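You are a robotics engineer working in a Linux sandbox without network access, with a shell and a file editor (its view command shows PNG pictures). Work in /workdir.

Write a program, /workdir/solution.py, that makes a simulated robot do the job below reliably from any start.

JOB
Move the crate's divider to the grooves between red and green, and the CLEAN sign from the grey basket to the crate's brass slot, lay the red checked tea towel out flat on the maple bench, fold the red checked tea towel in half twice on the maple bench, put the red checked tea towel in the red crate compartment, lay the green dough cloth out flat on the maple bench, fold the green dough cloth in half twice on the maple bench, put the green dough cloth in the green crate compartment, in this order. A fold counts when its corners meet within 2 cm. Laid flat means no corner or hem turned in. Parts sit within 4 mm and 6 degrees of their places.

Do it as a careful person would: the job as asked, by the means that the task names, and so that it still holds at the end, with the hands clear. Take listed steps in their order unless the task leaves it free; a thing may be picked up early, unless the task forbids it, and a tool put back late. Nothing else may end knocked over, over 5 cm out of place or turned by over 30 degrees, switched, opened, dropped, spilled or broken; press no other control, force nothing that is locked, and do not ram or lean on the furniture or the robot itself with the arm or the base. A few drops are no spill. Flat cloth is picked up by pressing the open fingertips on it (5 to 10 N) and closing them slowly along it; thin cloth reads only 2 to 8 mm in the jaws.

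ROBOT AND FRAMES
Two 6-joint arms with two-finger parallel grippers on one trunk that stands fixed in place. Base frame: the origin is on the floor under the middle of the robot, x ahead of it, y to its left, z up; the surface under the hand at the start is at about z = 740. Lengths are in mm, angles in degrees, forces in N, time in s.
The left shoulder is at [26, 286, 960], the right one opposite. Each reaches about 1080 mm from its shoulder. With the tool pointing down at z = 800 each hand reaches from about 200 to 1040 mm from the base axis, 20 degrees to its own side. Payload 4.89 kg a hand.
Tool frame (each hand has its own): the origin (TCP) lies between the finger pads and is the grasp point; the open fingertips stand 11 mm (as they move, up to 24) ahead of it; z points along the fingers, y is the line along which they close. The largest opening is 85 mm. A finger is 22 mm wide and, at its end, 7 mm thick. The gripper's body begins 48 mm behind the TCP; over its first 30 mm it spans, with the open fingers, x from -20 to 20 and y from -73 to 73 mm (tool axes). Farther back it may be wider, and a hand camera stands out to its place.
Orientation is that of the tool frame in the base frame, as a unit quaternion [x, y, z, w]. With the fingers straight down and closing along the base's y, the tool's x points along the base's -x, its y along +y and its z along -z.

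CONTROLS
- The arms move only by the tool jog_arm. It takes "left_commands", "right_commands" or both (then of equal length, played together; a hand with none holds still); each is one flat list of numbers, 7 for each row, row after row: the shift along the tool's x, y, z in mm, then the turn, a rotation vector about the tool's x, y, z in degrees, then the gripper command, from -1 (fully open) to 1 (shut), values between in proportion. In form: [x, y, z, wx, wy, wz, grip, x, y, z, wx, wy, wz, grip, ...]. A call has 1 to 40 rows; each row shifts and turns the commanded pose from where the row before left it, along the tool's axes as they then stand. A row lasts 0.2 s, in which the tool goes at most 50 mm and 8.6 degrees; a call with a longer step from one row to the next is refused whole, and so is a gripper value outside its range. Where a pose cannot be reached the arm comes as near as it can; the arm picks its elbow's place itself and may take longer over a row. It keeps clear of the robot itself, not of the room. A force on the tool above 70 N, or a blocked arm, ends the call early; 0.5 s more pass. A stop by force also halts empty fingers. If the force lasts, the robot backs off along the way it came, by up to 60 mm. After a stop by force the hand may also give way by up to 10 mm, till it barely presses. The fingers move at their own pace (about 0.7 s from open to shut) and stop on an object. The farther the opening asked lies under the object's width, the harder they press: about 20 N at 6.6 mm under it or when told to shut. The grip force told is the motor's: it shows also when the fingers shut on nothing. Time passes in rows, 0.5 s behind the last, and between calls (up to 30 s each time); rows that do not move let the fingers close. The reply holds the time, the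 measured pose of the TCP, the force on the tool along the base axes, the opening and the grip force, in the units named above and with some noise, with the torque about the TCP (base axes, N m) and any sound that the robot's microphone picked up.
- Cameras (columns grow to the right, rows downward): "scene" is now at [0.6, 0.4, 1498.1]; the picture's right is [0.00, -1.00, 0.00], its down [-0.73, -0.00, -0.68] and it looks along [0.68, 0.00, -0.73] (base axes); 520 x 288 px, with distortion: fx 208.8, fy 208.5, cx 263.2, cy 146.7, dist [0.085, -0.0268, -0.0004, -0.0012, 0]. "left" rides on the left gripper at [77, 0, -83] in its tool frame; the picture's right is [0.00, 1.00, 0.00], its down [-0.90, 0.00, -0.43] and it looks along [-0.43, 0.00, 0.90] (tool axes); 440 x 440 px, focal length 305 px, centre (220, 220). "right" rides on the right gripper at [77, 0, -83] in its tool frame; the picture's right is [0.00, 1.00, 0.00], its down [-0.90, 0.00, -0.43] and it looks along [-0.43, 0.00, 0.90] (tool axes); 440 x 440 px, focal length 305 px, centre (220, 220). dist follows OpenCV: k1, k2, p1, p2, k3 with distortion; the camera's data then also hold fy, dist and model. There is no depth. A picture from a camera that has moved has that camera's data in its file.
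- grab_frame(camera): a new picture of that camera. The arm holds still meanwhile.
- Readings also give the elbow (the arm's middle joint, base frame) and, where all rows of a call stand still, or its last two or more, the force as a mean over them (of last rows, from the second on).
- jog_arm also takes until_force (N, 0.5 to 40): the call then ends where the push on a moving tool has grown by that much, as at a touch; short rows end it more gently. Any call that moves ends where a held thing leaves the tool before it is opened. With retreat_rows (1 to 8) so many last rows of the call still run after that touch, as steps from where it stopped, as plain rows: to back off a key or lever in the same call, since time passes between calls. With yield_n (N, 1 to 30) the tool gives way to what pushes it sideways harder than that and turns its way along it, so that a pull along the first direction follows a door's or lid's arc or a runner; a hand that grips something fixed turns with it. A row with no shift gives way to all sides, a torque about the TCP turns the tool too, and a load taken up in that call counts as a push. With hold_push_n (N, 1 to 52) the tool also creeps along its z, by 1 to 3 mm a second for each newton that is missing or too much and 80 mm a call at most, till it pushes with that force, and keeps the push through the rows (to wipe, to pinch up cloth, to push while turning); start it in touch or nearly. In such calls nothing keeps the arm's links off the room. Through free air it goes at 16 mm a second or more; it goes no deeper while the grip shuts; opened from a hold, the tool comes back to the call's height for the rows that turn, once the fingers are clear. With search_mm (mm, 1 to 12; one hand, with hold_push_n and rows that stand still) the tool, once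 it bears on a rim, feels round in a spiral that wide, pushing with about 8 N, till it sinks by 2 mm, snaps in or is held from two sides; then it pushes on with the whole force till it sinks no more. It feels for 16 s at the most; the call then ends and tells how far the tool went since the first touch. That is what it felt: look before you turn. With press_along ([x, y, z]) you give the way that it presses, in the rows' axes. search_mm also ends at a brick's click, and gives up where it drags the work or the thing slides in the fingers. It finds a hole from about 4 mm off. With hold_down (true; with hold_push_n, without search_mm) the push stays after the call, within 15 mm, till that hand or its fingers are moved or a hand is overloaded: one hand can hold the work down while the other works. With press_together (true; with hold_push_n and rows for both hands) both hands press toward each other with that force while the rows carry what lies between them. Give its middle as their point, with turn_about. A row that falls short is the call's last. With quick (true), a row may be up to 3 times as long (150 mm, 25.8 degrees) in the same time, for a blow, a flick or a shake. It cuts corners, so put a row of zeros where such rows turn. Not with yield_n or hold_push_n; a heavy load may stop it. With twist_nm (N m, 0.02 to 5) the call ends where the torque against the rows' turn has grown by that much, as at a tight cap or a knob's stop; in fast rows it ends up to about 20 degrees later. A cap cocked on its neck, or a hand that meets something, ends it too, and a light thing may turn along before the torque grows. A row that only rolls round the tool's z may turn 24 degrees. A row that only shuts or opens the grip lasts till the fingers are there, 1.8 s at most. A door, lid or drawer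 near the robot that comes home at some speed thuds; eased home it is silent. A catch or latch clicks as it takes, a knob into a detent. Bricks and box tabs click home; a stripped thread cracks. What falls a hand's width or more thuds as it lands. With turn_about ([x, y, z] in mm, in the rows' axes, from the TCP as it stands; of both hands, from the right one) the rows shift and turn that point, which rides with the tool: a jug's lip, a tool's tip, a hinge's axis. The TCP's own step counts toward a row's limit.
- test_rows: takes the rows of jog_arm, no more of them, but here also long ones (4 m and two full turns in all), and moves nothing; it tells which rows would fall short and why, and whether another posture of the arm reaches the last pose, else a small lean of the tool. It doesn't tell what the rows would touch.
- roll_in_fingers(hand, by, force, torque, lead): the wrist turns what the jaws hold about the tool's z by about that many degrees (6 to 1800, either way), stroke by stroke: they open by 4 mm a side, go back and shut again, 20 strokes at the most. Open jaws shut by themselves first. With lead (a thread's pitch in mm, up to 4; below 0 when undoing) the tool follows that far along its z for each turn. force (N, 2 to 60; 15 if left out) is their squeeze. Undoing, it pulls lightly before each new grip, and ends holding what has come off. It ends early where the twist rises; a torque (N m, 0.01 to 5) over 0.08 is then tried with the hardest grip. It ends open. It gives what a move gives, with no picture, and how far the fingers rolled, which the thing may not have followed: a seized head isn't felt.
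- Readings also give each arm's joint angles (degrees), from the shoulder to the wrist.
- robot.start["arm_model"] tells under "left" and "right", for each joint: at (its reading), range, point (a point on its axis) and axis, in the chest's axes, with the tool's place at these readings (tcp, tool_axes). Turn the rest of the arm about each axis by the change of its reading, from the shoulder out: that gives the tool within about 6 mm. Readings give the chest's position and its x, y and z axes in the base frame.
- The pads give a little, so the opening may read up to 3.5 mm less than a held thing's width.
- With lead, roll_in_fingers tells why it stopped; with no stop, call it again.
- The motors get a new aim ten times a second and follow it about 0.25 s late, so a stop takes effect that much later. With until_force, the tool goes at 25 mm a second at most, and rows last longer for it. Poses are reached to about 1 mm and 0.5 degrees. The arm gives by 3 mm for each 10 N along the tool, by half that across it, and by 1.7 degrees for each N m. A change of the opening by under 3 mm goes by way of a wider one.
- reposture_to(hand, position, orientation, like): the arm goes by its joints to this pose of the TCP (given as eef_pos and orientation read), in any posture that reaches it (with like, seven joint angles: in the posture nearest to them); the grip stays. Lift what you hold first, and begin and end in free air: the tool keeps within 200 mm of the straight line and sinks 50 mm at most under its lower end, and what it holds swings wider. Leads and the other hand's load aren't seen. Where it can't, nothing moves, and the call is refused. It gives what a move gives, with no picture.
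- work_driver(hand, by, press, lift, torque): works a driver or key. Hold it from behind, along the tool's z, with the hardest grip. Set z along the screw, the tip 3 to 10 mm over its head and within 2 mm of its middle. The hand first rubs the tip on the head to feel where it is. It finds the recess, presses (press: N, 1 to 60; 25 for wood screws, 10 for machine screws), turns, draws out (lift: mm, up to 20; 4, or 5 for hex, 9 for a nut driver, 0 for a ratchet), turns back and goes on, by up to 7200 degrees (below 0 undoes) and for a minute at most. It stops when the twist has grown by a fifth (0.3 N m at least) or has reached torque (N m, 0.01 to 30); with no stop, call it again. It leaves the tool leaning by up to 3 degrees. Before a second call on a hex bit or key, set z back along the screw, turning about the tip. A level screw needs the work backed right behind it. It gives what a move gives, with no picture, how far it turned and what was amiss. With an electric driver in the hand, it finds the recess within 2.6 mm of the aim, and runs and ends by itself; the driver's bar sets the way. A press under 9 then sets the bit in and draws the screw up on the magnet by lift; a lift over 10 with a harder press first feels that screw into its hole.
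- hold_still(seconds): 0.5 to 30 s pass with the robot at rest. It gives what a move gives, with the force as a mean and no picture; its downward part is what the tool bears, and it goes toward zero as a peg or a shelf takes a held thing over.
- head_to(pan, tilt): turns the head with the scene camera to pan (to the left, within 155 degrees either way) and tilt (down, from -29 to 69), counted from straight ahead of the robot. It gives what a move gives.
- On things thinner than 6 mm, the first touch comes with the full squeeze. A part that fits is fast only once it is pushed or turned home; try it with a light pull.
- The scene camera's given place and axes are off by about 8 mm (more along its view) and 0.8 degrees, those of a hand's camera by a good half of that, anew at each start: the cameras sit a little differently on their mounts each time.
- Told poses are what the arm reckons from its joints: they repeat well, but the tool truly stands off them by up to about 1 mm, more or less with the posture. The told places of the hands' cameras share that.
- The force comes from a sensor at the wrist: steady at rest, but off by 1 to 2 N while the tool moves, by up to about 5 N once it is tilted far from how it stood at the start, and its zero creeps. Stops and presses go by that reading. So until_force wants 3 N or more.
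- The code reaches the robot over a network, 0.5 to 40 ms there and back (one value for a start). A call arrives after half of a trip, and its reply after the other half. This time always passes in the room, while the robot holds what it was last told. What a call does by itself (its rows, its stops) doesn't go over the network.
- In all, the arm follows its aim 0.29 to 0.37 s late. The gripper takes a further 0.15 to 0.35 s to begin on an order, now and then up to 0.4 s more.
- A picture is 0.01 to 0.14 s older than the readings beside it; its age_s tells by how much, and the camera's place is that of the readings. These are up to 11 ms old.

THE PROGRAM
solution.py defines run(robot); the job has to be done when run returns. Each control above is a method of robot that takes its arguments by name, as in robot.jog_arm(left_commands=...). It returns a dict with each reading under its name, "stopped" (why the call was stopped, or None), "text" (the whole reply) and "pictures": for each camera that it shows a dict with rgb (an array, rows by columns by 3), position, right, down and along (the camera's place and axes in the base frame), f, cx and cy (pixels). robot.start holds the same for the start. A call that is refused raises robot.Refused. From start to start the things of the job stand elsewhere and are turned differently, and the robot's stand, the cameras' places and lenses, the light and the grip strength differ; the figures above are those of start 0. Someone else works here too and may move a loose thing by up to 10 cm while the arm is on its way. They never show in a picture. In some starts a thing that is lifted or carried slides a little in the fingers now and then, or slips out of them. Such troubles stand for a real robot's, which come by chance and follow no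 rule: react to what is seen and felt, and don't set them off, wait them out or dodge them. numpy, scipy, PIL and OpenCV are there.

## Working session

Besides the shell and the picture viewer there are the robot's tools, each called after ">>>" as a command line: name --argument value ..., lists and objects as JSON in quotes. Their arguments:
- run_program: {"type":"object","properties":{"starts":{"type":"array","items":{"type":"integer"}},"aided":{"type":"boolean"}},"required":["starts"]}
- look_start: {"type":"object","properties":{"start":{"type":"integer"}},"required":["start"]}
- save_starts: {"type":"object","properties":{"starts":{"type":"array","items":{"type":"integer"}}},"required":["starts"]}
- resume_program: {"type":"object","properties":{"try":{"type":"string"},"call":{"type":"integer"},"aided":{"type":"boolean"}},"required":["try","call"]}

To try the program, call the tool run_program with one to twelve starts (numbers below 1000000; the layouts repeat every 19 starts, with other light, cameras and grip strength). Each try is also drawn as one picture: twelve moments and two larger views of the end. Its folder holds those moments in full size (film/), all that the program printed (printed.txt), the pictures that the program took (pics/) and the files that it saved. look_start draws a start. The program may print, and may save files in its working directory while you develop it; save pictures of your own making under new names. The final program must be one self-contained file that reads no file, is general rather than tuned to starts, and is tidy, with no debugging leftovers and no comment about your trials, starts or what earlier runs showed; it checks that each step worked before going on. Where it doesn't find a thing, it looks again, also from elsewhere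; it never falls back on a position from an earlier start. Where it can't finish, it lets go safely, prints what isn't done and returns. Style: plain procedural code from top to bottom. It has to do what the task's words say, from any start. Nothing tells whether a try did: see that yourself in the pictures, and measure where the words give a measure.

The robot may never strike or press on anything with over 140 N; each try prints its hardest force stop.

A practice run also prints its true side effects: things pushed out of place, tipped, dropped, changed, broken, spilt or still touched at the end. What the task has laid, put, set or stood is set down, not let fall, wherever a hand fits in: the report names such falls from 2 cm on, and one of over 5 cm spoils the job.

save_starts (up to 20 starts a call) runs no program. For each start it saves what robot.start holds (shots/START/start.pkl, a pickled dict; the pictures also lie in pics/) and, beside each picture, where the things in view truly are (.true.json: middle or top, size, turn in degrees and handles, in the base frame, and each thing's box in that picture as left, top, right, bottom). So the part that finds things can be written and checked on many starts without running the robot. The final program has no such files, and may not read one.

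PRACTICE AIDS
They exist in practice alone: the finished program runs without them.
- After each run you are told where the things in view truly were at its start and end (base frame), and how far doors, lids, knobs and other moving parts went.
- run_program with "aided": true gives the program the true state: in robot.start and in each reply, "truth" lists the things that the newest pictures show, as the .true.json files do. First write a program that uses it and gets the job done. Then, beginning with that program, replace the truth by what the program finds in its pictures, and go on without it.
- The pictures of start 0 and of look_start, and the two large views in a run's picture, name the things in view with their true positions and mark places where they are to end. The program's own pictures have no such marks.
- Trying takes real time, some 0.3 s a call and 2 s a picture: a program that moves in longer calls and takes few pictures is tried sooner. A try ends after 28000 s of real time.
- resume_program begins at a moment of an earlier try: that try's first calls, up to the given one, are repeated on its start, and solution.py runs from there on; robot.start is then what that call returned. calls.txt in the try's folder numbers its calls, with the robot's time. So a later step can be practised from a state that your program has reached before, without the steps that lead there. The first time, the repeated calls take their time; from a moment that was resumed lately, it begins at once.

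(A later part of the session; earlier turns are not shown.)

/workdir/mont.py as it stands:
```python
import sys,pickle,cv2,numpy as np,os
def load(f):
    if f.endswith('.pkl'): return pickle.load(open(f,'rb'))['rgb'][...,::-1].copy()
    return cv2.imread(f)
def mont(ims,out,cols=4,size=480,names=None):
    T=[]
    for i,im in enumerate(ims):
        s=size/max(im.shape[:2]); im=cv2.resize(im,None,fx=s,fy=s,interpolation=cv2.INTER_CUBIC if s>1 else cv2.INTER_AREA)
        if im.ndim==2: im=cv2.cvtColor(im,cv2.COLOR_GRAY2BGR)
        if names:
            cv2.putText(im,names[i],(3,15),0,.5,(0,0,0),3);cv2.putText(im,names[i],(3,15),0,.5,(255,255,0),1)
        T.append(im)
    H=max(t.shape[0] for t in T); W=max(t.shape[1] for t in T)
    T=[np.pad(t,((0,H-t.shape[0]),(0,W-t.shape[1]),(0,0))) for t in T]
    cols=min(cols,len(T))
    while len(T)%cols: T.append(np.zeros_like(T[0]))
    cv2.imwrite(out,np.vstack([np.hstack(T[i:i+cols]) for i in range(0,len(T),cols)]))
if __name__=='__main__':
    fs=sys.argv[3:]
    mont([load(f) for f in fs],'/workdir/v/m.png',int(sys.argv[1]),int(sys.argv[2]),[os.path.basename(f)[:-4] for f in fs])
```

View /workdir/v/m.png

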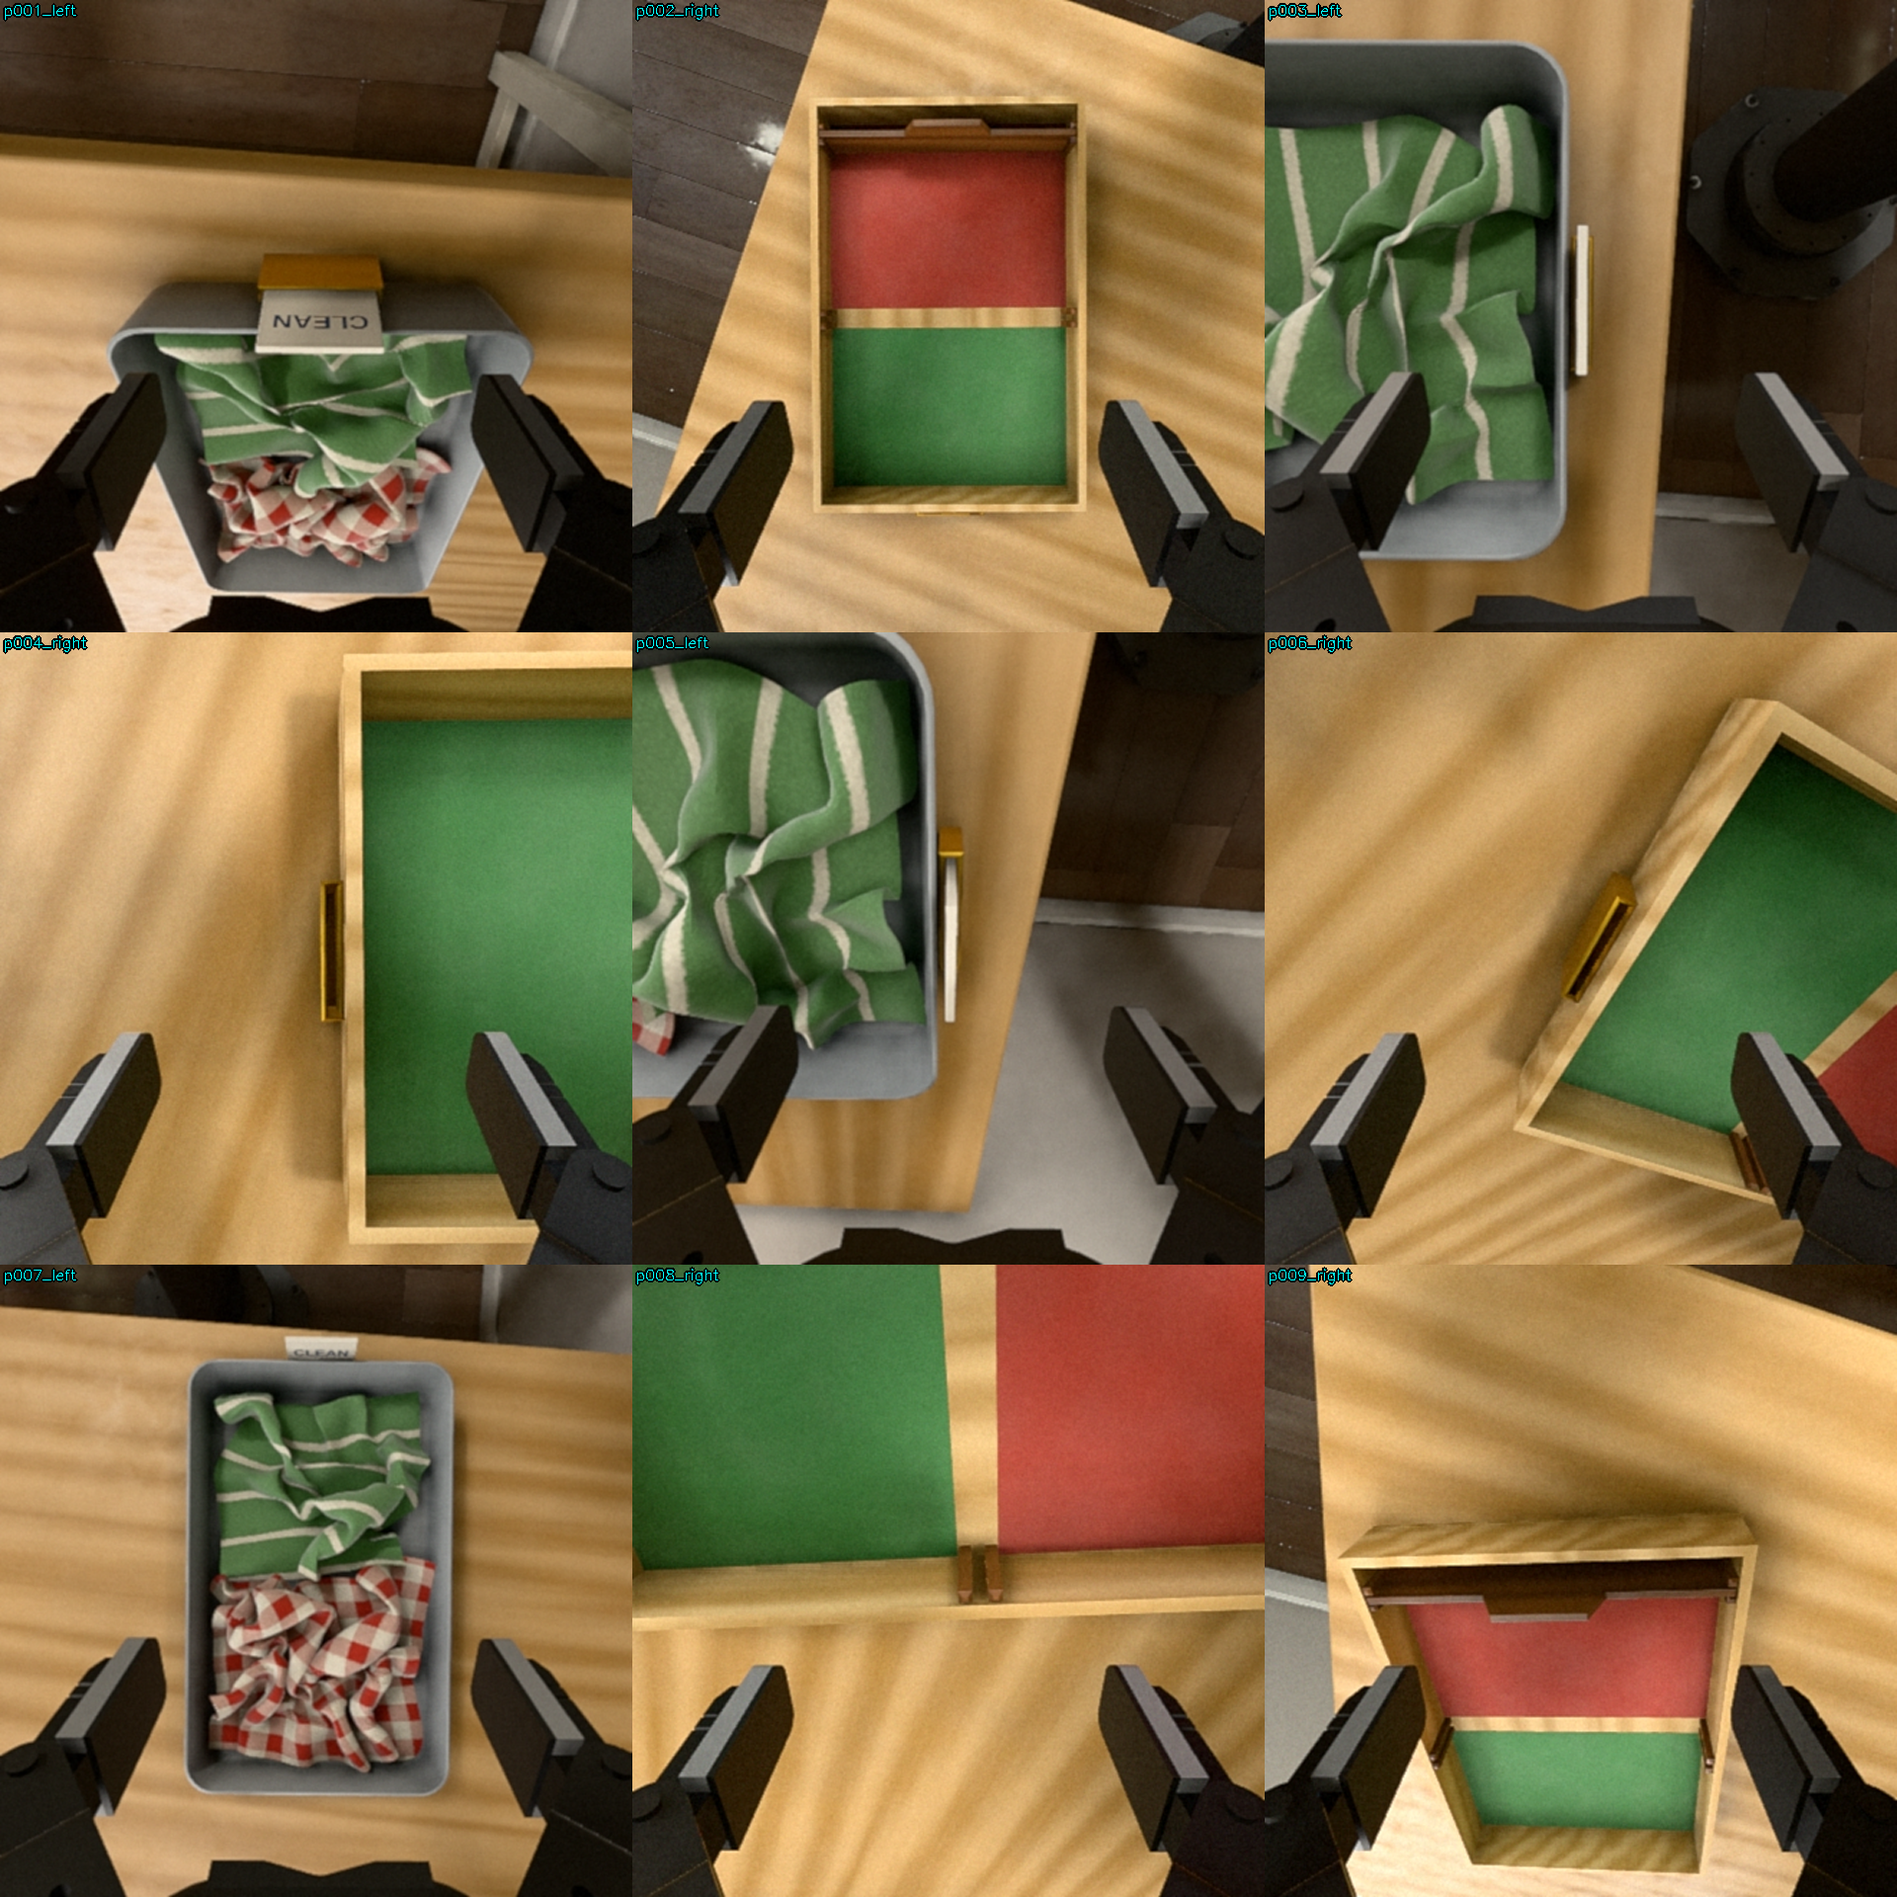

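```bash
cd /workdir
cat > src/a_motion.py <<'EOF'
"""Refit the linen crate (divider, CLEAN sign), then lay out, fold and stow two cloths."""
import itertools

import cv2
import numpy as np
from scipy import ndimage, optimize
from scipy.spatial.transform import Rotation

HANDS = ("left", "right")
UP = np.array([0.0, 0.0, 1.0])
OPEN = 85.0
state = {}


# ---------------------------------------------------------------- geometry

def unit(v):
    return np.asarray(v, float) / max(np.linalg.norm(v), 1e-9)


def way(angle):
    """Level unit vector for a heading in degrees."""
    return np.array([np.cos(np.radians(angle)), np.sin(np.radians(angle))])


def heading(v):
    return float(np.degrees(np.arctan2(v[1], v[0])))


def wrap(angle):
    return (angle + 180.0) % 360.0 - 180.0


def across(v):
    return np.array([-v[1], v[0]])


def at(xy, z):
    return np.array([xy[0], xy[1], z], float)


def gap(a, b):
    return float(np.linalg.norm(np.subtract(a, b)))


def turn(vector):
    """Rotation matrix of a rotation vector in degrees."""
    return cv2.Rodrigues(np.radians(np.asarray(vector, float)))[0]


def turn_between(first, second):
    """Rotation vector in degrees, in the axes of the first orientation, that leads to the second."""
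    return Rotation.from_matrix(first.T @ second).as_rotvec(degrees=True)


def tool(yaw=0.0, lean=0.0, toward=0.0):
    """Orientation of a hand whose camera faces `yaw` and whose fingers lean toward a heading."""
    tip = at(-across(way(toward)) * lean, 0)
    return turn(tip) @ turn(UP * yaw) @ np.diag([-1.0, 1.0, -1.0])


# ---------------------------------------------------------------- the arms' reach

def measure_arm(model, chest):
    """Link lengths of one arm, from the model that the robot tells."""
    point, axis, tcp = np.array(model["point"]), np.array(model["axis"]), np.array(model["tcp"])

    def link(a, b):
        return np.linalg.norm(np.cross(b - a, axis[1]))

    wrist = point[5] + axis[5] * ((tcp - point[5]) @ axis[5])
    return {"base": point[0] + chest, "upper": link(point[1], point[3]), "fore": link(point[3], point[4]),
            "aside": (wrist - point[0]) @ axis[1], "wrist": link(point[4], wrist), "hand": gap(wrist, tcp)}


def posture(hand, position, orientation):
    """Elbow bend, wrist roll and the arm's joints in space for a pose; None if it is out of reach."""
    arm = state["arms"][hand]
    fingers = orientation[:, 2]
    wrist = position - arm["hand"] * fingers
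    out = wrist - arm["base"]
    radius = np.hypot(out[0], out[1])
    if radius < abs(arm["aside"]) + 90:
        return None
    swing = heading(out) - np.degrees(np.arcsin(arm["aside"] / radius))
    ahead, side = at(way(swing), 0), at(way(swing + 90), 0)
    if abs(fingers @ side) > 0.93:
        return None
    link = unit(np.cross(fingers, side))
    knuckle = wrist - arm["wrist"] * link - arm["aside"] * side
    span = knuckle - arm["base"]
    cosine = (span @ span - arm["upper"] ** 2 - arm["fore"] ** 2) / (2 * arm["upper"] * arm["fore"])
    if not -0.93 < cosine < 0.985:
        return None
    bend = np.arccos(cosine)
    rise = np.arctan2(span[2], span @ ahead) + np.arctan2(arm["fore"] * np.sin(bend),
                                                          arm["upper"] + arm["fore"] * cosine)
    elbow = arm["base"] + arm["upper"] * (np.cos(rise) * ahead + np.sin(rise) * UP)
    roll = np.degrees(np.arctan2(-orientation[:, 1] @ link, -orientation[:, 0] @ link))
    return {"bend": np.degrees(bend), "roll": roll,
            "joints": [elbow, knuckle, wrist - arm["wrist"] * link, wrist, position - 70 * fingers]}


# ---------------------------------------------------------------- moving

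def pose(hand):
    reply = state["reply"]
    return np.array(reply[hand + "_eef_pos"], float), Rotation.from_quat(reply[hand + "_orientation"]).as_matrix()


def opening(hand):
    return state["reply"][hand + "_opening"]


def force(hand):
    return np.array(state["reply"][hand + "_wrist_force"], float)


def grip_value(width):
    return float(np.clip(1 - 2 * width / OPEN, -1, 1))


def play(rows, **options):
    """Send rows for one or both hands, in as many calls as they need. Tells why it stopped, or None."""
    count = len(next(iter(rows.values())))
    for first in range(0, count, 40):
        commands = {hand + "_commands": [float(x) for row in some[first:first + 40] for x in row]
                    for hand, some in rows.items()}
        state["reply"] = state["robot"].jog_arm(**commands, **options)
        if state["reply"]["stopped"]:
            break
    return state["reply"]["stopped"]


def move(paths, speed=220.0, rest=0, **options):
    """Lead hands together through waypoints (position, orientation, opening); None keeps a value."""
    now = {hand: pose(hand) for hand in paths}
    rows = {hand: [] for hand in paths}
    for index in range(max(map(len, paths.values()))):
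        legs, count = {}, 1
        for hand, path in paths.items():
            position, orientation, width = path[index] if index < len(path) else (None, None, None)
            here, facing = now[hand]
            position = here if position is None else position
            orientation = facing if orientation is None else orientation
            spin = turn_between(facing, orientation)
            legs[hand] = (position - here, facing, spin, state["width"][hand])
            now[hand] = (position, orientation)
            if width is not None:
                state["width"][hand] = width
            count = max(count, int(np.ceil(max(gap(position, here) / (0.2 * speed), np.linalg.norm(spin) / 8.4))))
        for hand, (shift, facing, spin, width) in legs.items():
            for step in range(count):
                axes = facing @ turn(spin * step / count)
                jaws = width + (state["width"][hand] - width) * (step + 1) / count
                rows[hand].append([*(axes.T @ shift / count), *(spin / count), grip_value(jaws)])
    for hand in paths:
        rows[hand] += [[0.0] * 6 + [grip_value(state["width"][hand])]] * rest
    return play(rows, **options)


def set_jaws(widths, steps=1, rest=2, **options):
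    """Bring the fingers of hands that stand still to new openings, over a number of rows."""
    rows = {}
    for hand, width in widths.items():
        ramp = list(np.linspace(state["width"][hand], width, steps + 1)[1:]) + [width] * rest
        rows[hand] = [[0.0] * 6 + [grip_value(w)] for w in ramp]
        state["width"][hand] = width
    return play(rows, **options)


def wake(robot):
    """Note what the robot tells of itself at the start."""
    start = robot.start
    state.clear()
    state.update(robot=robot, reply=start, width={hand: OPEN for hand in HANDS})
    state["arms"] = {hand: measure_arm(start["arm_model"][hand], np.array(start["chest position"]))
                     for hand in HANDS}

EOF
python3 - <<'EOF'
import pickle
d=pickle.load(open('/workdir/shots/0/start.pkl','rb'))
open('/workdir/exp/dbg.py','w').write('''
# ---- development aids
import time, pickle, os, sys
ARM_MODEL=%r
D={'n':0,'calls':0,'truth':{},'t0':time.time(),'verbose':True}
np.set_printoptions(precision=1,suppress=True,linewidth=200)
class Spy:
    def __init__(s,r):
        s.r=r; s.start=dict(r.start); s.Refused=r.Refused
        s.start.setdefault('arm_model',ARM_MODEL); s.keep(s.start)
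        if 'left_eef_pos' not in s.start: s.start.update({k:v for k,v in s.hold_still(seconds=0.5).items() if k!='pictures'})
    def keep(s,o):
        for t in o.get('truth') or []: D['truth'][t['name']]=t
    def __getattr__(s,n):
        def f(**k):
            t0=time.time(); o=getattr(s.r,n)(**k); s.keep(o); D['calls']+=1
            if n=='grab_frame':
                c=k['camera']; p=dict(o['pictures'][c]); p['truth']=o.get('truth'); p['cam']=c
                p['poses']={h:pose(h) for h in HANDS}; p['open']={h:opening(h) for h in HANDS}
                p['state']={a:b for a,b in state.items() if a not in('robot','reply')}
                p['who']=[sys._getframe(i).f_code.co_name for i in (1,2,3)]
                pickle.dump(p,open('p%%03d_%%s.pkl'%%(D['calls'],c),'wb'))
                if D['verbose']: print('  #%%d pic %%s'%%(D['calls'],c))
            elif n=='jog_arm' and (D['verbose'] or o['stopped']):
                hs=[h for h in HANDS if h+'_commands' in k]
                extra={a:b for a,b in o.items() if not a.startswith(('left_','right_','chest','head','left joints','right joints')) and a not in('text','truth','pictures','clock','stopped')}
                print('  #%%d jog %%dr %%.0fs t=%%.0f'%%(D['calls'],len(k[hs[0]+'_commands'])//7,time.time()-t0,o['clock']),*['%%s %%s F%%s o%%s g%%s'%%(h[0],o[h+'_eef_pos'],o[h+'_wrist_force'],o[h+'_opening'],o[h+'_gripper_force']) for h in hs],o['stopped'] or '',extra or '')
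            return o
        return f
def dwake(robot):
    robot=Spy(robot); wake(robot)
    for h in HANDS: state['width'][h]=0.0 if robot.start[h+'_gripper_force']>3 else min(85,robot.start[h+'_opening'])
    return robot
def T(n):
    return [v for k,v in D['truth'].items() if n in k][0]
def snap(c): return state['robot'].grab_frame(camera=c)['pictures'][c]
def tell(n):
    if D['truth']: print('  TRUTH',{k:v for k,v in T(n).items() if k not in('box','corners')})
''' % d['arm_model'])
EOF
cat > exp/e2.py <<'EOF'
def run(robot):
    robot=dwake(robot)
    # finger tip height against the opening, on the bare bench
    for w in (85,50,30,0):
        move({'right':[(at((560,-100),775),tool(0),w)]},rest=3)
        move({'right':[(at((560,-100),740),None,None)]},speed=10,until_force=4)
        set_jaws({'right':w},rest=3)
        set_jaws({'right':w},rest=6,hold_push_n=8)
        set_jaws({'right':w},rest=3)
        move({'right':[(at((560,-100),775),tool(0),None)]})
    move({'right':[(at((560,-200),950),tool(0),30)]})
    c=np.array(T('towel')['own_corners']); mid=np.array(T('towel')['centre'])
    p=c[0,:2]+unit(mid[:2]-c[0,:2])*28
    R=tool(-45)
    move({'left':[(at(p,900),R,30)]}); snap('left')
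    move({'left':[(at(p,795),R,30)]})
    move({'left':[(at(p,745),R,30)]},speed=15,until_force=5); snap('left')
    set_jaws({'left':0},steps=8,rest=3,hold_push_n=7); snap('left'); tell('towel')
    move({'left':[(at(p,860),R,None)]},speed=100); snap('left'); tell('towel')
    move({'left':[(at((700,300),1250),R,None)]},speed=150); snap('scene'); snap('left'); tell('towel')
    move({'left':[(at((750,0),1250),R,None)]},speed=150); snap('scene'); tell('towel')
EOF
cat src/a_motion.py exp/dbg.py exp/e2.py > solution.py; python3 - <<'EOF'
import sys;sys.path.insert(0,'/workdir')
from solution import *
import json,types
for i in range(19):
    d=pickle.load(open(f'/workdir/shots/{i}/start.pkl','rb'))
    wake(types.SimpleNamespace(start=d))
    if i<2:
        print(state['arms'])
        for h in HANDS: print(posture(h,*pose(h)),d[h+'_joint angles'],d[h+'_elbow'])
    t={x['name']:x for x in json.load(open(f'/workdir/shots/{i}/pics/000_scene.true.json'))['things']}
    b=t['grey wash basket'];R=turn(UP*(b['yaw']+90))
    print(i,*[((np.array(t[n]['own_corners'])-at(b['centre'],740))@R).round().astype(int).tolist() for n in('red checked tea towel','green dough cloth')])
EOF
```

```text
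{'left': {'base': array([ 60. , 420.1, 960.1]), 'upper': np.float64(425.01069754266393), 'fore': np.float64(391.9635161396883), 'aside': np.float64(-133.9773), 'wrist': np.float64(100.00804551060807), 'hand': 242.05011009569358}, 'right': {'base': array([  60. , -419.9,  960.1]), 'upper': np.float64(425.0190640749725), 'fore': np.float64(391.99392974345), 'aside': np.float64(133.94135999999997), 'wrist': np.float64(99.9770956942143), 'hand': 242.04004242099876}}
{'bend': np.float64(79.49944971770239), 'roll': np.float64(14.492556255467393), 'joints': [array([ 189.1,  386.7, 1363.6]), array([ 565.1,  289.5, 1310.6]), array([ 531.6,  159.8, 1310.6]), array([ 628.4,  134.8, 1310.6]), array([ 628.4,  134.8, 1138.5])]} [14.5, 18.3, 0.0, 79.5, 97.8, 90.0, 14.4] [187.3, 380.2, 1364.1]
{'bend': np.float64(110.67640464991916), 'roll': np.float64(4.580397097727533), 'joints': [array([  15.6, -416.3, 1382.8]), array([ 393.6, -446.6, 1283.5]), array([ 404.3, -313.1, 1283.5]), array([ 504. , -321.1, 1283.5]), array([ 504. , -321.1, 1111.5])]} [-4.6, -6.0, 0.0, 110.7, 104.7, 90.0, -4.6] [16.1, -409.0, 1383.0]
0 [[187, 107, 6], [-8, 111, 28], [16, -108, 7], [175, -107, 9]] [[-6, 84, 27], [-178, 97, 13], [-177, -97, 5], [9, -95, 5]]
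{'left': {'base': array([ 59.9, 420. , 960. ]), 'upper': np.float64(424.98460961090717), 'fore': np.float64(391.9903200083207), 'aside': np.float64(-134.02809999999997), 'wrist': np.float64(99.95793961901322), 'hand': 242.0000656536529}, 'right': {'base': array([  59.9, -420. ,  960. ]), 'upper': np.float64(424.94818447324906), 'fore': np.float64(392.08335551563977), 'aside': np.float64(134.02001000000004), 'wrist': np.float64(99.98035398792275), 'hand': 242.07100675379027}}
{'bend': np.float64(95.60400431862605), 'roll': np.float64(-10.512027844703324), 'joints': [array([  91.1,  425.8, 1383.8]), array([ 470.8,  496.2, 1316.5]), array([ 495.2,  364.5, 1316.5]), array([ 593.5,  382.7, 1316.7]), array([ 593.9,  382.7, 1144.7])]} [-10.5, 4.3, 0.0, 95.6, 99.9, 90.0, -10.5] [92.0, 418.9, 1384.0]
{'bend': np.float64(87.39897177247492), 'roll': np.float64(-16.41124957231672), 'joints': [array([ 167.6, -388.3, 1369.9]), array([ 534.5, -280.2, 1283.5]), array([ 496.6, -151.7, 1283.5]), array([ 592.5, -123.4, 1283.7]), array([ 592.9, -123.8, 1111.6])]} [16.4, 15.3, 0.0, 87.4, 102.8, 90.1, 16.5] [166.0, -382.1, 1370.1]
1 [[188, 107, 6], [-8, 110, 28], [17, -108, 7], [174, -108, 9]] [[-6, 83, 27], [-177, 97, 13], [-177, -97, 5], [8, -95, 5]]
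2 [[186, 110, 6], [-10, 111, 28], [18, -108, 7], [176, -105, 9]] [[-8, 84, 27], [-179, 95, 13], [-175, -99, 5], [10, -95, 5]]
3 [[186, 109, 6], [-9, 111, 27], [18, -108, 7], [176, -106, 9]] [[-8, 84, 27], [-179, 96, 13], [-176, -99, 5], [10, -95, 5]]
4 [[187, 109, 6], [-8, 111, 28], [18, -108, 7], [176, -106, 9]] [[-7, 84, 27], [-177, 96, 13], [-176, -98, 5], [10, -95, 5]]
5 [[187, 109, 6], [-9, 111, 28], [18, -108, 7], [175, -107, 9]] [[-7, 84, 28], [-178, 96, 13], [-177, -98, 5], [9, -95, 5]]
6 [[186, 110, 6], [-9, 111, 28], [18, -108, 7], [176, -106, 9]] [[-9, 83, 28], [-178, 95, 13], [-176, -99, 5], [9, -95, 5]]
7 [[188, 107, 6], [-7, 111, 28], [16, -108, 7], [174, -108, 9]] [[-6, 84, 26], [-178, 98, 13], [-177, -96, 5], [9, -95, 5]]
8 [[188, 108, 6], [-9, 111, 28], [18, -108, 7], [176, -107, 9]] [[-6, 84, 26], [-178, 96, 13], [-176, -98, 5], [10, -95, 5]]
9 [[186, 110, 6], [-10, 111, 28], [18, -108, 7], [176, -105, 9]] [[-7, 84, 26], [-179, 95, 13], [-176, -100, 5], [10, -94, 5]]
10 [[187, 107, 6], [-9, 111, 28], [16, -109, 7], [174, -108, 9]] [[-9, 83, 29], [-178, 97, 13], [-177, -97, 5], [9, -96, 5]]
11 [[188, 108, 6], [-8, 111, 28], [18, -109, 7], [175, -107, 9]] [[-6, 83, 26], [-177, 97, 13], [-176, -98, 5], [10, -95, 5]]
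12 [[187, 107, 6], [-8, 110, 28], [17, -108, 7], [175, -108, 9]] [[-7, 83, 27], [-177, 96, 13], [-177, -98, 5], [9, -95, 5]]
13 [[188, 107, 6], [-7, 110, 28], [18, -108, 7], [176, -108, 9]] [[-6, 84, 27], [-177, 97, 13], [-176, -97, 5], [10, -96, 5]]
14 [[187, 107, 6], [-8, 110, 28], [17, -108, 7], [175, -108, 9]] [[-7, 83, 27], [-178, 96, 13], [-177, -98, 5], [9, -95, 5]]
15 [[186, 109, 6], [-9, 110, 28], [18, -109, 7], [176, -107, 9]] [[-7, 83, 27], [-179, 95, 13], [-175, -100, 5], [10, -95, 5]]
16 [[187, 108, 6], [-8, 110, 28], [17, -108, 7], [175, -108, 9]] [[-6, 83, 27], [-178, 96, 13], [-176, -98, 5], [9, -95, 5]]
17 [[188, 108, 6], [-8, 111, 28], [17, -108, 7], [175, -107, 9]] [[-6, 84, 26], [-177, 97, 13], [-176, -97, 5], [9, -95, 5]]
18 [[187, 109, 6], [-8, 110, 28], [18, -109, 7], [175, -107, 9]] [[-6, 83, 26], [-178, 96, 13], [-176, -98, 5], [10, -95, 5]]
```

>>> run_program --starts '[0]' --aided true

```text
start 0: the program ran to its end; ended at 61 s after 39 calls; force stops 0; side effects: none; picture: runs/003_start0/film.png
truly, at the start (base frame, mm): linen crate middle [734.0, -473.0, 765.0], turned 109.0 degrees; crate divider middle [576.0, -529.0, 779.0], turned 109.0 degrees; clean sign middle [436.0, 289.0, 781.0], turned -86.0 degrees; red checked tea towel middle [717.0, 308.0, 759.0], its own corners [[808.0, 422.0, 746.0], [613.0, 412.0, 768.0], [653.0, 195.0, 747.0], [811.0, 207.0, 749.0]], 32% lying open; maple bench top [810.0, -10.0, 740.0], turned 90.0 degrees; red crate compartment top [641.0, -506.0, 746.0], turned 109.0 degrees; green dough cloth middle [545.0, 298.0, 758.0], its own corners [[617.0, 385.0, 767.0], [445.0, 386.0, 753.0], [459.0, 193.0, 745.0], [645.0, 208.0, 745.0]], 45% lying open; green crate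 compartment top [827.0, -440.0, 746.0], turned 109.0 degrees; grey wash basket middle [629.0, 302.0, 767.0], turned -86.0 degrees
truly, at the end (base frame, mm): linen crate middle [734.0, -473.0, 765.0], turned 109.0 degrees; crate divider middle [576.0, -529.0, 779.0], turned 109.0 degrees; clean sign middle [433.0, 288.0, 781.0], turned -87.0 degrees; red checked tea towel middle [714.0, 304.0, 759.0], its own corners [[807.0, 418.0, 745.0], [611.0, 409.0, 768.0], [649.0, 192.0, 747.0], [808.0, 201.0, 749.0]], 33% lying open; maple bench top [810.0, -10.0, 740.0], turned 90.0 degrees; red crate compartment top [641.0, -506.0, 746.0], turned 109.0 degrees; green dough cloth middle [541.0, 295.0, 758.0], its own corners [[614.0, 382.0, 767.0], [442.0, 385.0, 754.0], [455.0, 189.0, 745.0], [641.0, 204.0, 745.0]], 47% lying open; green crate compartment top [827.0, -440.0, 746.0], turned 109.0 degrees
anged by as much as was asked; the commanded pose now lies on the row's line, as far along as the tool got"}
  #21 jog 4r 1s t=37 r [559.8, -100.6, 764.1] F[-0.3, 0.3, 0.3] o0.0 g15.1  
  #22 jog 7r 1s t=39 r [559.9, -100.6, 764.1] F[-2.2, -0.7, 7.4] o0.0 g15.2  
  #23 jog 4r 1s t=40 r [559.9, -100.6, 764.1] F[-2.4, -0.4, 7.6] o0.0 g14.7  
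  #24 jog 1r 1s t=41 r [559.8, -99.6, 771.2] F[0.2, 0.2, -0.5] o0.0 g14.9  
  #25 jog 5r 1s t=43 r [560.6, -201.2, 949.9] F[-0.1, 0.3, 0.0] o30.4 g0.1  
  #26 jog 9r 1s t=45 l [790.4, 400.2, 899.9] F[-0.5, 0.0, -0.5] o30.4 g0.1  
  #27 pic left
  #28 jog 3r 1s t=47 l [790.8, 400.0, 794.9] F[-0.1, 0.3, -0.2] o30.4 g0.1  
  #29 jog 17r 7s t=49 l [790.8, 400.0, 778.4] F[-1.1, 0.1, 0.6] o30.4 g0.1 stopped in row 9 (left hand): the force on the tool changed by as much as was asked; the commanded pose now lies on the row's line, as far along as the tool got {'stopped in row 9 (left hand)': "the force on the tool changed by as much as was asked; the commanded pose now lies on the row's line, as far along as the tool got"}
  #30 pic left
  #31 jog 11r 10s t=53 l [792.1, 400.7, 774.5] F[0.4, 0.4, 6.0] o0.0 g16.2  
  #32 pic left
  TRUTH {'name': 'red checked tea towel', 'centre': [714.0, 304.0, 759.0], 'top_z': 797.0, 'own_corners': [[807.0, 418.0, 745.0], [611.0, 409.0, 768.0], [649.0, 192.0, 747.0], [808.0, 201.0, 749.0]], 'lies_open': 0.33}
  #33 jog 5r 2s t=55 l [789.8, 400.0, 856.4] F[-0.6, 0.5, -1.6] o0.0 g16.0  
  #34 pic left
  TRUTH {'name': 'red checked tea towel', 'centre': [714.0, 304.0, 759.0], 'top_z': 797.0, 'own_corners': [[807.0, 418.0, 745.0], [611.0, 409.0, 768.0], [649.0, 192.0, 747.0], [808.0, 201.0, 749.0]], 'lies_open': 0.33}
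  #35 jog 14r 2s t=59 l [700.4, 300.7, 1250.2] F[0.2, 0.5, -0.5] o0.0 g16.0  
  #36 pic scene
  #37 pic left
  TRUTH {'name': 'red checked tea towel', 'centre': [714.0, 304.0, 759.0], 'top_z': 797.0, 'own_corners': [[807.0, 418.0, 745.0], [611.0, 409.0, 768.0], [649.0, 192.0, 747.0], [808.0, 201.0, 749.0]], 'lies_open': 0.33}
  #38 jog 11r 1s t=61 l [729.7, 119.2, 1250.4] F[-0.6, 0.5, -0.4] o0.0 g16.4  {'left hand out of reach, approached as far as the arm can': 'row 7 (row 7: joint 3 at its end (1 is at the shoulder); short by 10.0 mm and 0.0 degrees)'}
  #39 pic scene
  TRUTH {'name': 'red checked tea towel', 'centre': [714.0, 304.0, 759.0], 'top_z': 797.0, 'own_corners': [[807.0, 418.0, 745.0], [611.0, 409.0, 768.0], [649.0, 192.0, 747.0], [808.0, 201.0, 749.0]], 'lies_open': 0.33}
```

```bash
cd /workdir; head -22 runs/003_start0/printed.txt | cut -c1-110; python3 mont.py 4 480 runs/003_start0/p0{27,30,32,34}*.pkl
```

```text
  #1 jog 11r 5s t=3 r [559.8, -100.6, 775.3] F[0.0, -0.4, 0.3] o85.2 g0.1  
  #2 jog 18r 4s t=6 r [560.6, -100.5, 750.7] F[-0.5, -0.2, 0.8] o85.2 g0.2 stopped in row 15 (right hand): the
  #3 jog 4r 1s t=8 r [560.6, -100.5, 750.8] F[-0.5, -0.1, 0.5] o85.2 g0.0  
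  #4 jog 7r 1s t=10 r [560.7, -100.4, 750.7] F[-2.3, -1.2, 7.7] o85.6 g0.1  
  #5 jog 4r 1s t=11 r [560.7, -100.4, 750.7] F[-2.4, -1.3, 7.5] o85.6 g0.2  
  #6 jog 1r 1s t=12 r [559.2, -99.5, 771.7] F[-0.2, 0.2, -0.3] o85.2 g0.1  
  #7 jog 4r 1s t=14 r [560.5, -100.1, 775.7] F[0.1, -0.5, -0.1] o50.4 g0.0  
  #8 jog 18r 1s t=16 r [559.9, -100.3, 761.0] F[0.1, -0.2, 1.0] o50.4 g0.0 stopped in row 9 (right hand): the 
  #9 jog 4r 1s t=18 r [559.9, -100.3, 761.0] F[0.2, -0.2, 0.4] o50.4 g0.0  
  #10 jog 7r 1s t=20 r [559.9, -100.1, 760.9] F[-2.2, -0.8, 7.7] o50.8 g0.6  
  #11 jog 4r 1s t=21 r [559.9, -100.1, 760.9] F[-2.0, -0.8, 7.5] o50.8 g0.7  
  #12 jog 1r 1s t=22 r [559.8, -100.1, 771.4] F[0.0, 0.1, -0.7] o50.4 g0.0  
  #13 jog 4r 1s t=24 r [560.5, -100.1, 775.2] F[-0.5, -0.1, -0.3] o30.4 g0.0  
  #14 jog 18r 1s t=26 r [560.8, -99.9, 763.7] F[0.0, 0.1, 1.0] o30.4 g0.0 stopped in row 8 (right hand): the f
  #15 jog 4r 1s t=27 r [560.8, -99.8, 763.7] F[-0.1, 0.2, 0.2] o30.4 g0.1  
  #16 jog 7r 1s t=29 r [560.8, -99.8, 763.7] F[-2.1, -0.8, 7.9] o30.4 g0.0  
  #17 jog 4r 1s t=31 r [560.8, -99.8, 763.7] F[-1.9, -0.9, 7.8] o30.4 g0.4  
  #18 jog 1r 1s t=32 r [559.6, -100.0, 771.2] F[0.0, 0.1, -0.4] o30.4 g0.0  
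  #19 jog 4r 1s t=33 r [560.4, -99.8, 775.4] F[-0.1, -0.2, 0.1] o0.0 g15.2  
  #20 jog 18r 1s t=35 r [559.9, -100.6, 764.1] F[-0.1, 0.5, 0.4] o0.0 g14.9 stopped in row 8 (right hand): the
  #21 jog 4r 1s t=37 r [559.8, -100.6, 764.1] F[-0.3, 0.3, 0.3] o0.0 g15.1  
  #22 jog 7r 1s t=39 r [559.9, -100.6, 764.1] F[-2.2, -0.7, 7.4] o0.0 g15.2  
```

View /workdir/v/m.png

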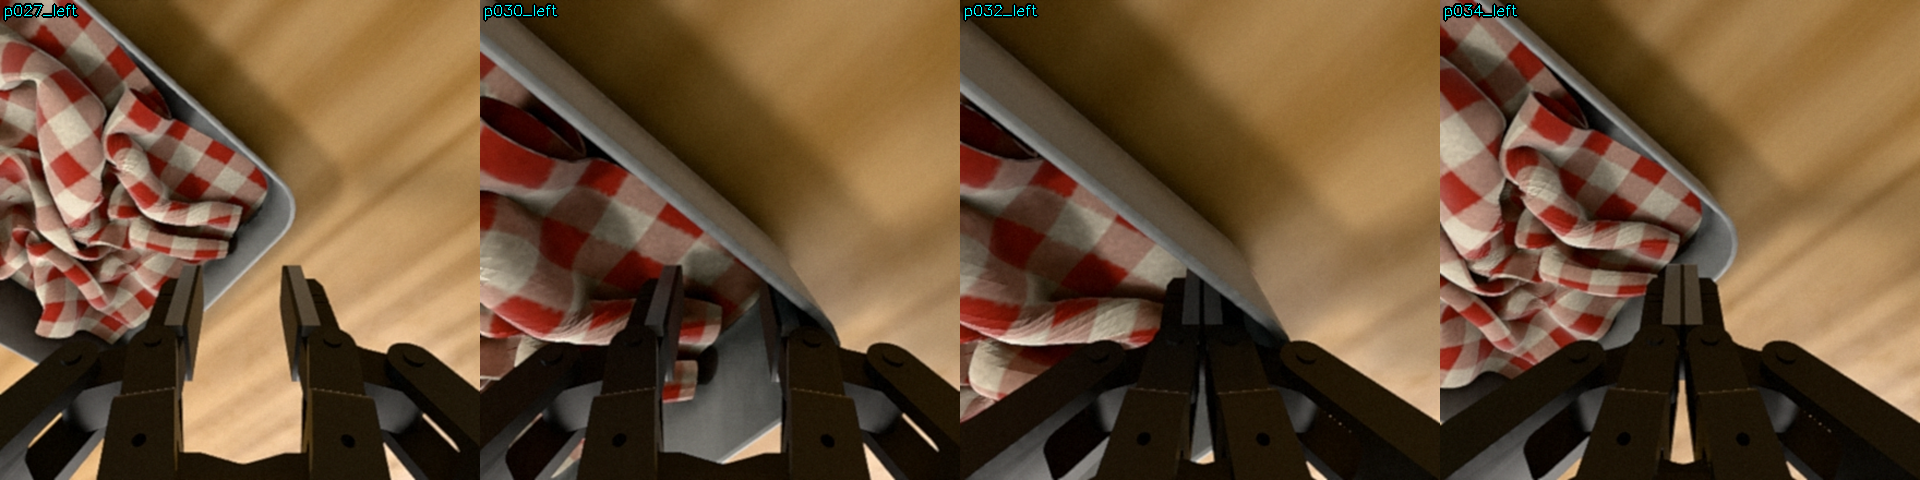

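```bash
cd /workdir
sed -i "s/o\['stopped'\] or '',extra or ''/(o['stopped'] or '')[:70],[a[:50] for a in extra if not a.startswith('stopped')] or ''/" exp/dbg.py
cat > exp/e3.py <<'EOF'
def pinch(h,w=30):
    p,R=pose(h)
    move({h:[(at(p,760),None,w)]},speed=20,until_force=4)
    set_jaws({h:0},steps=8,rest=3,hold_push_n=7); snap(h)
def run(robot):
    robot=dwake(robot)
    b=T('basket'); u=way(b['yaw']+90); v=across(u); o=np.array(b['centre'][:2]); a=heading(u)
    pl=o+u*12+v*92; pr=o+u*30-v*92
    RL=tool(a-90);RR=tool(a+90)
    move({'left':[(at(pl,900),RL,36)],'right':[(at(pr,1000),RR,36),(at(pr,900),RR,36)]}); snap('left'); snap('right')
    move({'left':[(at(pl,815),RL,36)],'right':[(at(pr,815),RR,36)]})
    pinch('left',36);pinch('right',36); tell('towel')
    move({'left':[(at(pl,900),RL,None)],'right':[(at(pr,900),RR,None)]},speed=100); snap('left'); snap('right'); tell('towel')
    move({'left':[(at(pl,1200),RL,None),(at((700,50),1200),tool(-90),None)],'right':[(at(pr,1200),RR,None),(at((700,-170),1200),tool(90),None)]},speed=150); snap('scene'); snap('left'); tell('towel')
    for d in (130,145):
        move({'left':[(at((700,-60+d),1200),None,None)],'right':[(at((700,-60-d),1200),None,None)]},speed=25,until_force=3,rest=0); snap('scene'); tell('towel')
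    snap('left');snap('right')
EOF
cat src/a_motion.py exp/dbg.py exp/e3.py > solution.py
```

```text
(no output)
```

>>> run_program --starts '[0]' --aided true

```text
start 0: the program ran to its end; ended at 52 s after 24 calls; force stops 0; side effects: check towel is still touched; picture: runs/004_start0/film.png
truly, at the start (base frame, mm): linen crate middle [734.0, -473.0, 765.0], turned 109.0 degrees; crate divider middle [576.0, -529.0, 779.0], turned 109.0 degrees; clean sign middle [436.0, 289.0, 781.0], turned -86.0 degrees; red checked tea towel middle [717.0, 308.0, 759.0], its own corners [[808.0, 422.0, 746.0], [613.0, 412.0, 768.0], [653.0, 195.0, 747.0], [811.0, 207.0, 749.0]], 32% lying open; maple bench top [810.0, -10.0, 740.0], turned 90.0 degrees; red crate compartment top [641.0, -506.0, 746.0], turned 109.0 degrees; green dough cloth middle [545.0, 298.0, 758.0], its own corners [[617.0, 385.0, 767.0], [445.0, 386.0, 753.0], [459.0, 193.0, 745.0], [645.0, 208.0, 745.0]], 45% lying open; green crate compartment top [827.0, -440.0, 746.0], turned 109.0 degrees; grey wash basket middle [629.0, 302.0, 767.0], turned -86.0 degrees
truly, at the end (base frame, mm): linen crate middle [734.0, -473.0, 765.0], turned 109.0 degrees; crate divider middle [576.0, -529.0, 779.0], turned 109.0 degrees; clean sign middle [436.0, 289.0, 781.0], turned -86.0 degrees; red checked tea towel middle [701.0, -70.0, 1067.0], its own corners [[723.0, 123.0, 925.0], [694.0, 107.0, 1164.0], [700.0, -217.0, 1155.0], [709.0, -231.0, 966.0]], 19% lying open; maple bench top [810.0, -10.0, 740.0], turned 90.0 degrees; red crate compartment top [641.0, -506.0, 746.0], turned 109.0 degrees; green dough cloth middle [549.0, 297.0, 758.0], its own corners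 [[651.0, 382.0, 745.0], [445.0, 387.0, 753.0], [460.0, 193.0, 745.0], [657.0, 207.0, 745.0]], 50% lying open; green crate compartment top [827.0, -440.0, 746.0], turned 109.0 degrees
, 1.2] o36.4 g0.2 stopped in row 14 (left hand): the force on the tool changed by as muc 
  #6 jog 11r 21s t=18 l [635.7, 394.8, 770.2] F[-0.3, 0.5, 7.0] o3.2 g6.4  
  #7 pic left
  #8 jog 14r 8s t=21 r [665.9, 211.7, 769.9] F[0.3, 0.3, 1.5] o36.0 g0.2 stopped in row 14 (right hand): the force on the tool changed by as mu 
  #9 jog 11r 17s t=27 r [666.0, 212.2, 770.9] F[1.0, 0.5, 5.7] o4.0 g19.5  
  #10 pic right
  TRUTH {'name': 'red checked tea towel', 'centre': [716.0, 308.0, 758.0], 'top_z': 790.0, 'own_corners': [[809.0, 422.0, 745.0], [622.0, 411.0, 754.0], [666.0, 197.0, 745.0], [814.0, 207.0, 749.0]], 'lies_open': 0.33}
  #11 jog 7r 8s t=29 l [634.4, 395.7, 899.7] F[-0.3, 0.9, -0.7] o2.8 g5.4 r [665.2, 212.2, 896.3] F[-0.1, -0.2, -0.4] o4.0 g19.9  
  #12 pic left
  #13 pic right
  TRUTH {'name': 'red checked tea towel', 'centre': [708.0, 305.0, 791.0], 'top_z': 892.0, 'own_corners': [[811.0, 421.0, 745.0], [630.0, 418.0, 864.0], [666.0, 200.0, 853.0], [803.0, 204.0, 752.0]], 'lies_open': 0.34}
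  #14 jog 24r 6s t=30 l [633.9, 395.4, 1036.7] F[-0.8, 0.2, -0.8] o2.8 g5.1 r [664.8, 211.0, 1008.8] F[-0.1, 0.1, -0.4] o4.0 g19.6  ['right hand out of reach, approached as far as the ']
  #15 pic scene
  #16 pic left
  TRUTH {'name': 'red checked tea towel', 'centre': [651.0, 307.0, 881.0], 'top_z': 1022.0, 'own_corners': [[715.0, 419.0, 775.0], [627.0, 418.0, 1002.0], [664.0, 200.0, 963.0], [675.0, 193.0, 774.0]], 'lies_open': 0.17}
  #17 jog 40r 22s t=39 l [664.7, 248.8, 1107.9] F[-0.8, 0.8, -0.9] o2.8 g5.6 r [680.8, 31.9, 1092.3] F[-0.2, 0.7, -0.1] o4.0 g20.2  
  #18 jog 40r 21s t=48 l [694.6, 103.2, 1180.5] F[-0.5, 0.3, -0.7] o2.8 g5.5 r [697.4, -148.3, 1176.0] F[0.1, 0.6, -0.6] o4.0 g19.4  
  #19 jog 10r 7s t=50 l [702.3, 66.7, 1198.7] F[-0.5, 0.1, -0.6] o2.8 g5.8 r [701.0, -193.2, 1196.7] F[-0.5, 0.3, -0.3] o4.0 g19.7  
  #20 pic scene
  TRUTH {'name': 'red checked tea towel', 'centre': [703.0, -70.0, 1061.0], 'top_z': 1192.0, 'own_corners': [[734.0, 118.0, 927.0], [695.0, 89.0, 1164.0], [700.0, -205.0, 1152.0], [701.0, -220.0, 963.0]], 'lies_open': 0.18}
  #21 jog 4r 3s t=52 l [700.5, 84.7, 1199.8] F[-0.4, -0.3, -1.2] o2.8 g5.1 r [700.0, -205.0, 1199.0] F[0.2, 0.1, -0.5] o4.0 g19.5  
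  #22 pic scene
  TRUTH {'name': 'red checked tea towel', 'centre': [701.0, -70.0, 1067.0], 'top_z': 1195.0, 'own_corners': [[722.0, 124.0, 925.0], [694.0, 107.0, 1164.0], [700.0, -217.0, 1155.0], [709.0, -232.0, 966.0]], 'lies_open': 0.19}
  #23 pic left
  #24 pic right
```

```bash
cd /workdir; head -18 runs/004_start0/printed.txt | cut -c1-200; python3 mont.py 4 480 runs/004_start0/p*.pkl
```

```text
  #1 jog 16r 2s t=4 l [634.5, 394.1, 899.4] F[-0.5, 0.1, -0.1] o36.0 g0.1 r [665.3, 212.2, 900.5] F[-0.1, 0.2, 0.3] o36.0 g0.2  
  #2 pic left
  #3 pic right
  #4 jog 2r 1s t=5 l [635.3, 395.3, 815.7] F[-0.7, 0.3, 0.0] o36.0 g0.0 r [665.6, 212.0, 814.7] F[0.2, 0.1, 0.5] o36.0 g0.1  
  #5 jog 14r 4s t=8 l [635.5, 395.3, 769.3] F[-0.3, 0.3, 1.2] o36.4 g0.2 stopped in row 14 (left hand): the force on the tool changed by as muc 
  #6 jog 11r 21s t=18 l [635.7, 394.8, 770.2] F[-0.3, 0.5, 7.0] o3.2 g6.4  
  #7 pic left
  #8 jog 14r 8s t=21 r [665.9, 211.7, 769.9] F[0.3, 0.3, 1.5] o36.0 g0.2 stopped in row 14 (right hand): the force on the tool changed by as mu 
  #9 jog 11r 17s t=27 r [666.0, 212.2, 770.9] F[1.0, 0.5, 5.7] o4.0 g19.5  
  #10 pic right
  TRUTH {'name': 'red checked tea towel', 'centre': [716.0, 308.0, 758.0], 'top_z': 790.0, 'own_corners': [[809.0, 422.0, 745.0], [622.0, 411.0, 754.0], [666.0, 197.0, 745.0], [814.0, 207.0, 749.0]], 
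  #11 jog 7r 8s t=29 l [634.4, 395.7, 899.7] F[-0.3, 0.9, -0.7] o2.8 g5.4 r [665.2, 212.2, 896.3] F[-0.1, -0.2, -0.4] o4.0 g19.9  
  #12 pic left
  #13 pic right
  TRUTH {'name': 'red checked tea towel', 'centre': [708.0, 305.0, 791.0], 'top_z': 892.0, 'own_corners': [[811.0, 421.0, 745.0], [630.0, 418.0, 864.0], [666.0, 200.0, 853.0], [803.0, 204.0, 752.0]], 
  #14 jog 24r 6s t=30 l [633.9, 395.4, 1036.7] F[-0.8, 0.2, -0.8] o2.8 g5.1 r [664.8, 211.0, 1008.8] F[-0.1, 0.1, -0.4] o4.0 g19.6  ['right hand out of reach, approached as far as the ']
  #15 pic scene
  #16 pic left
```

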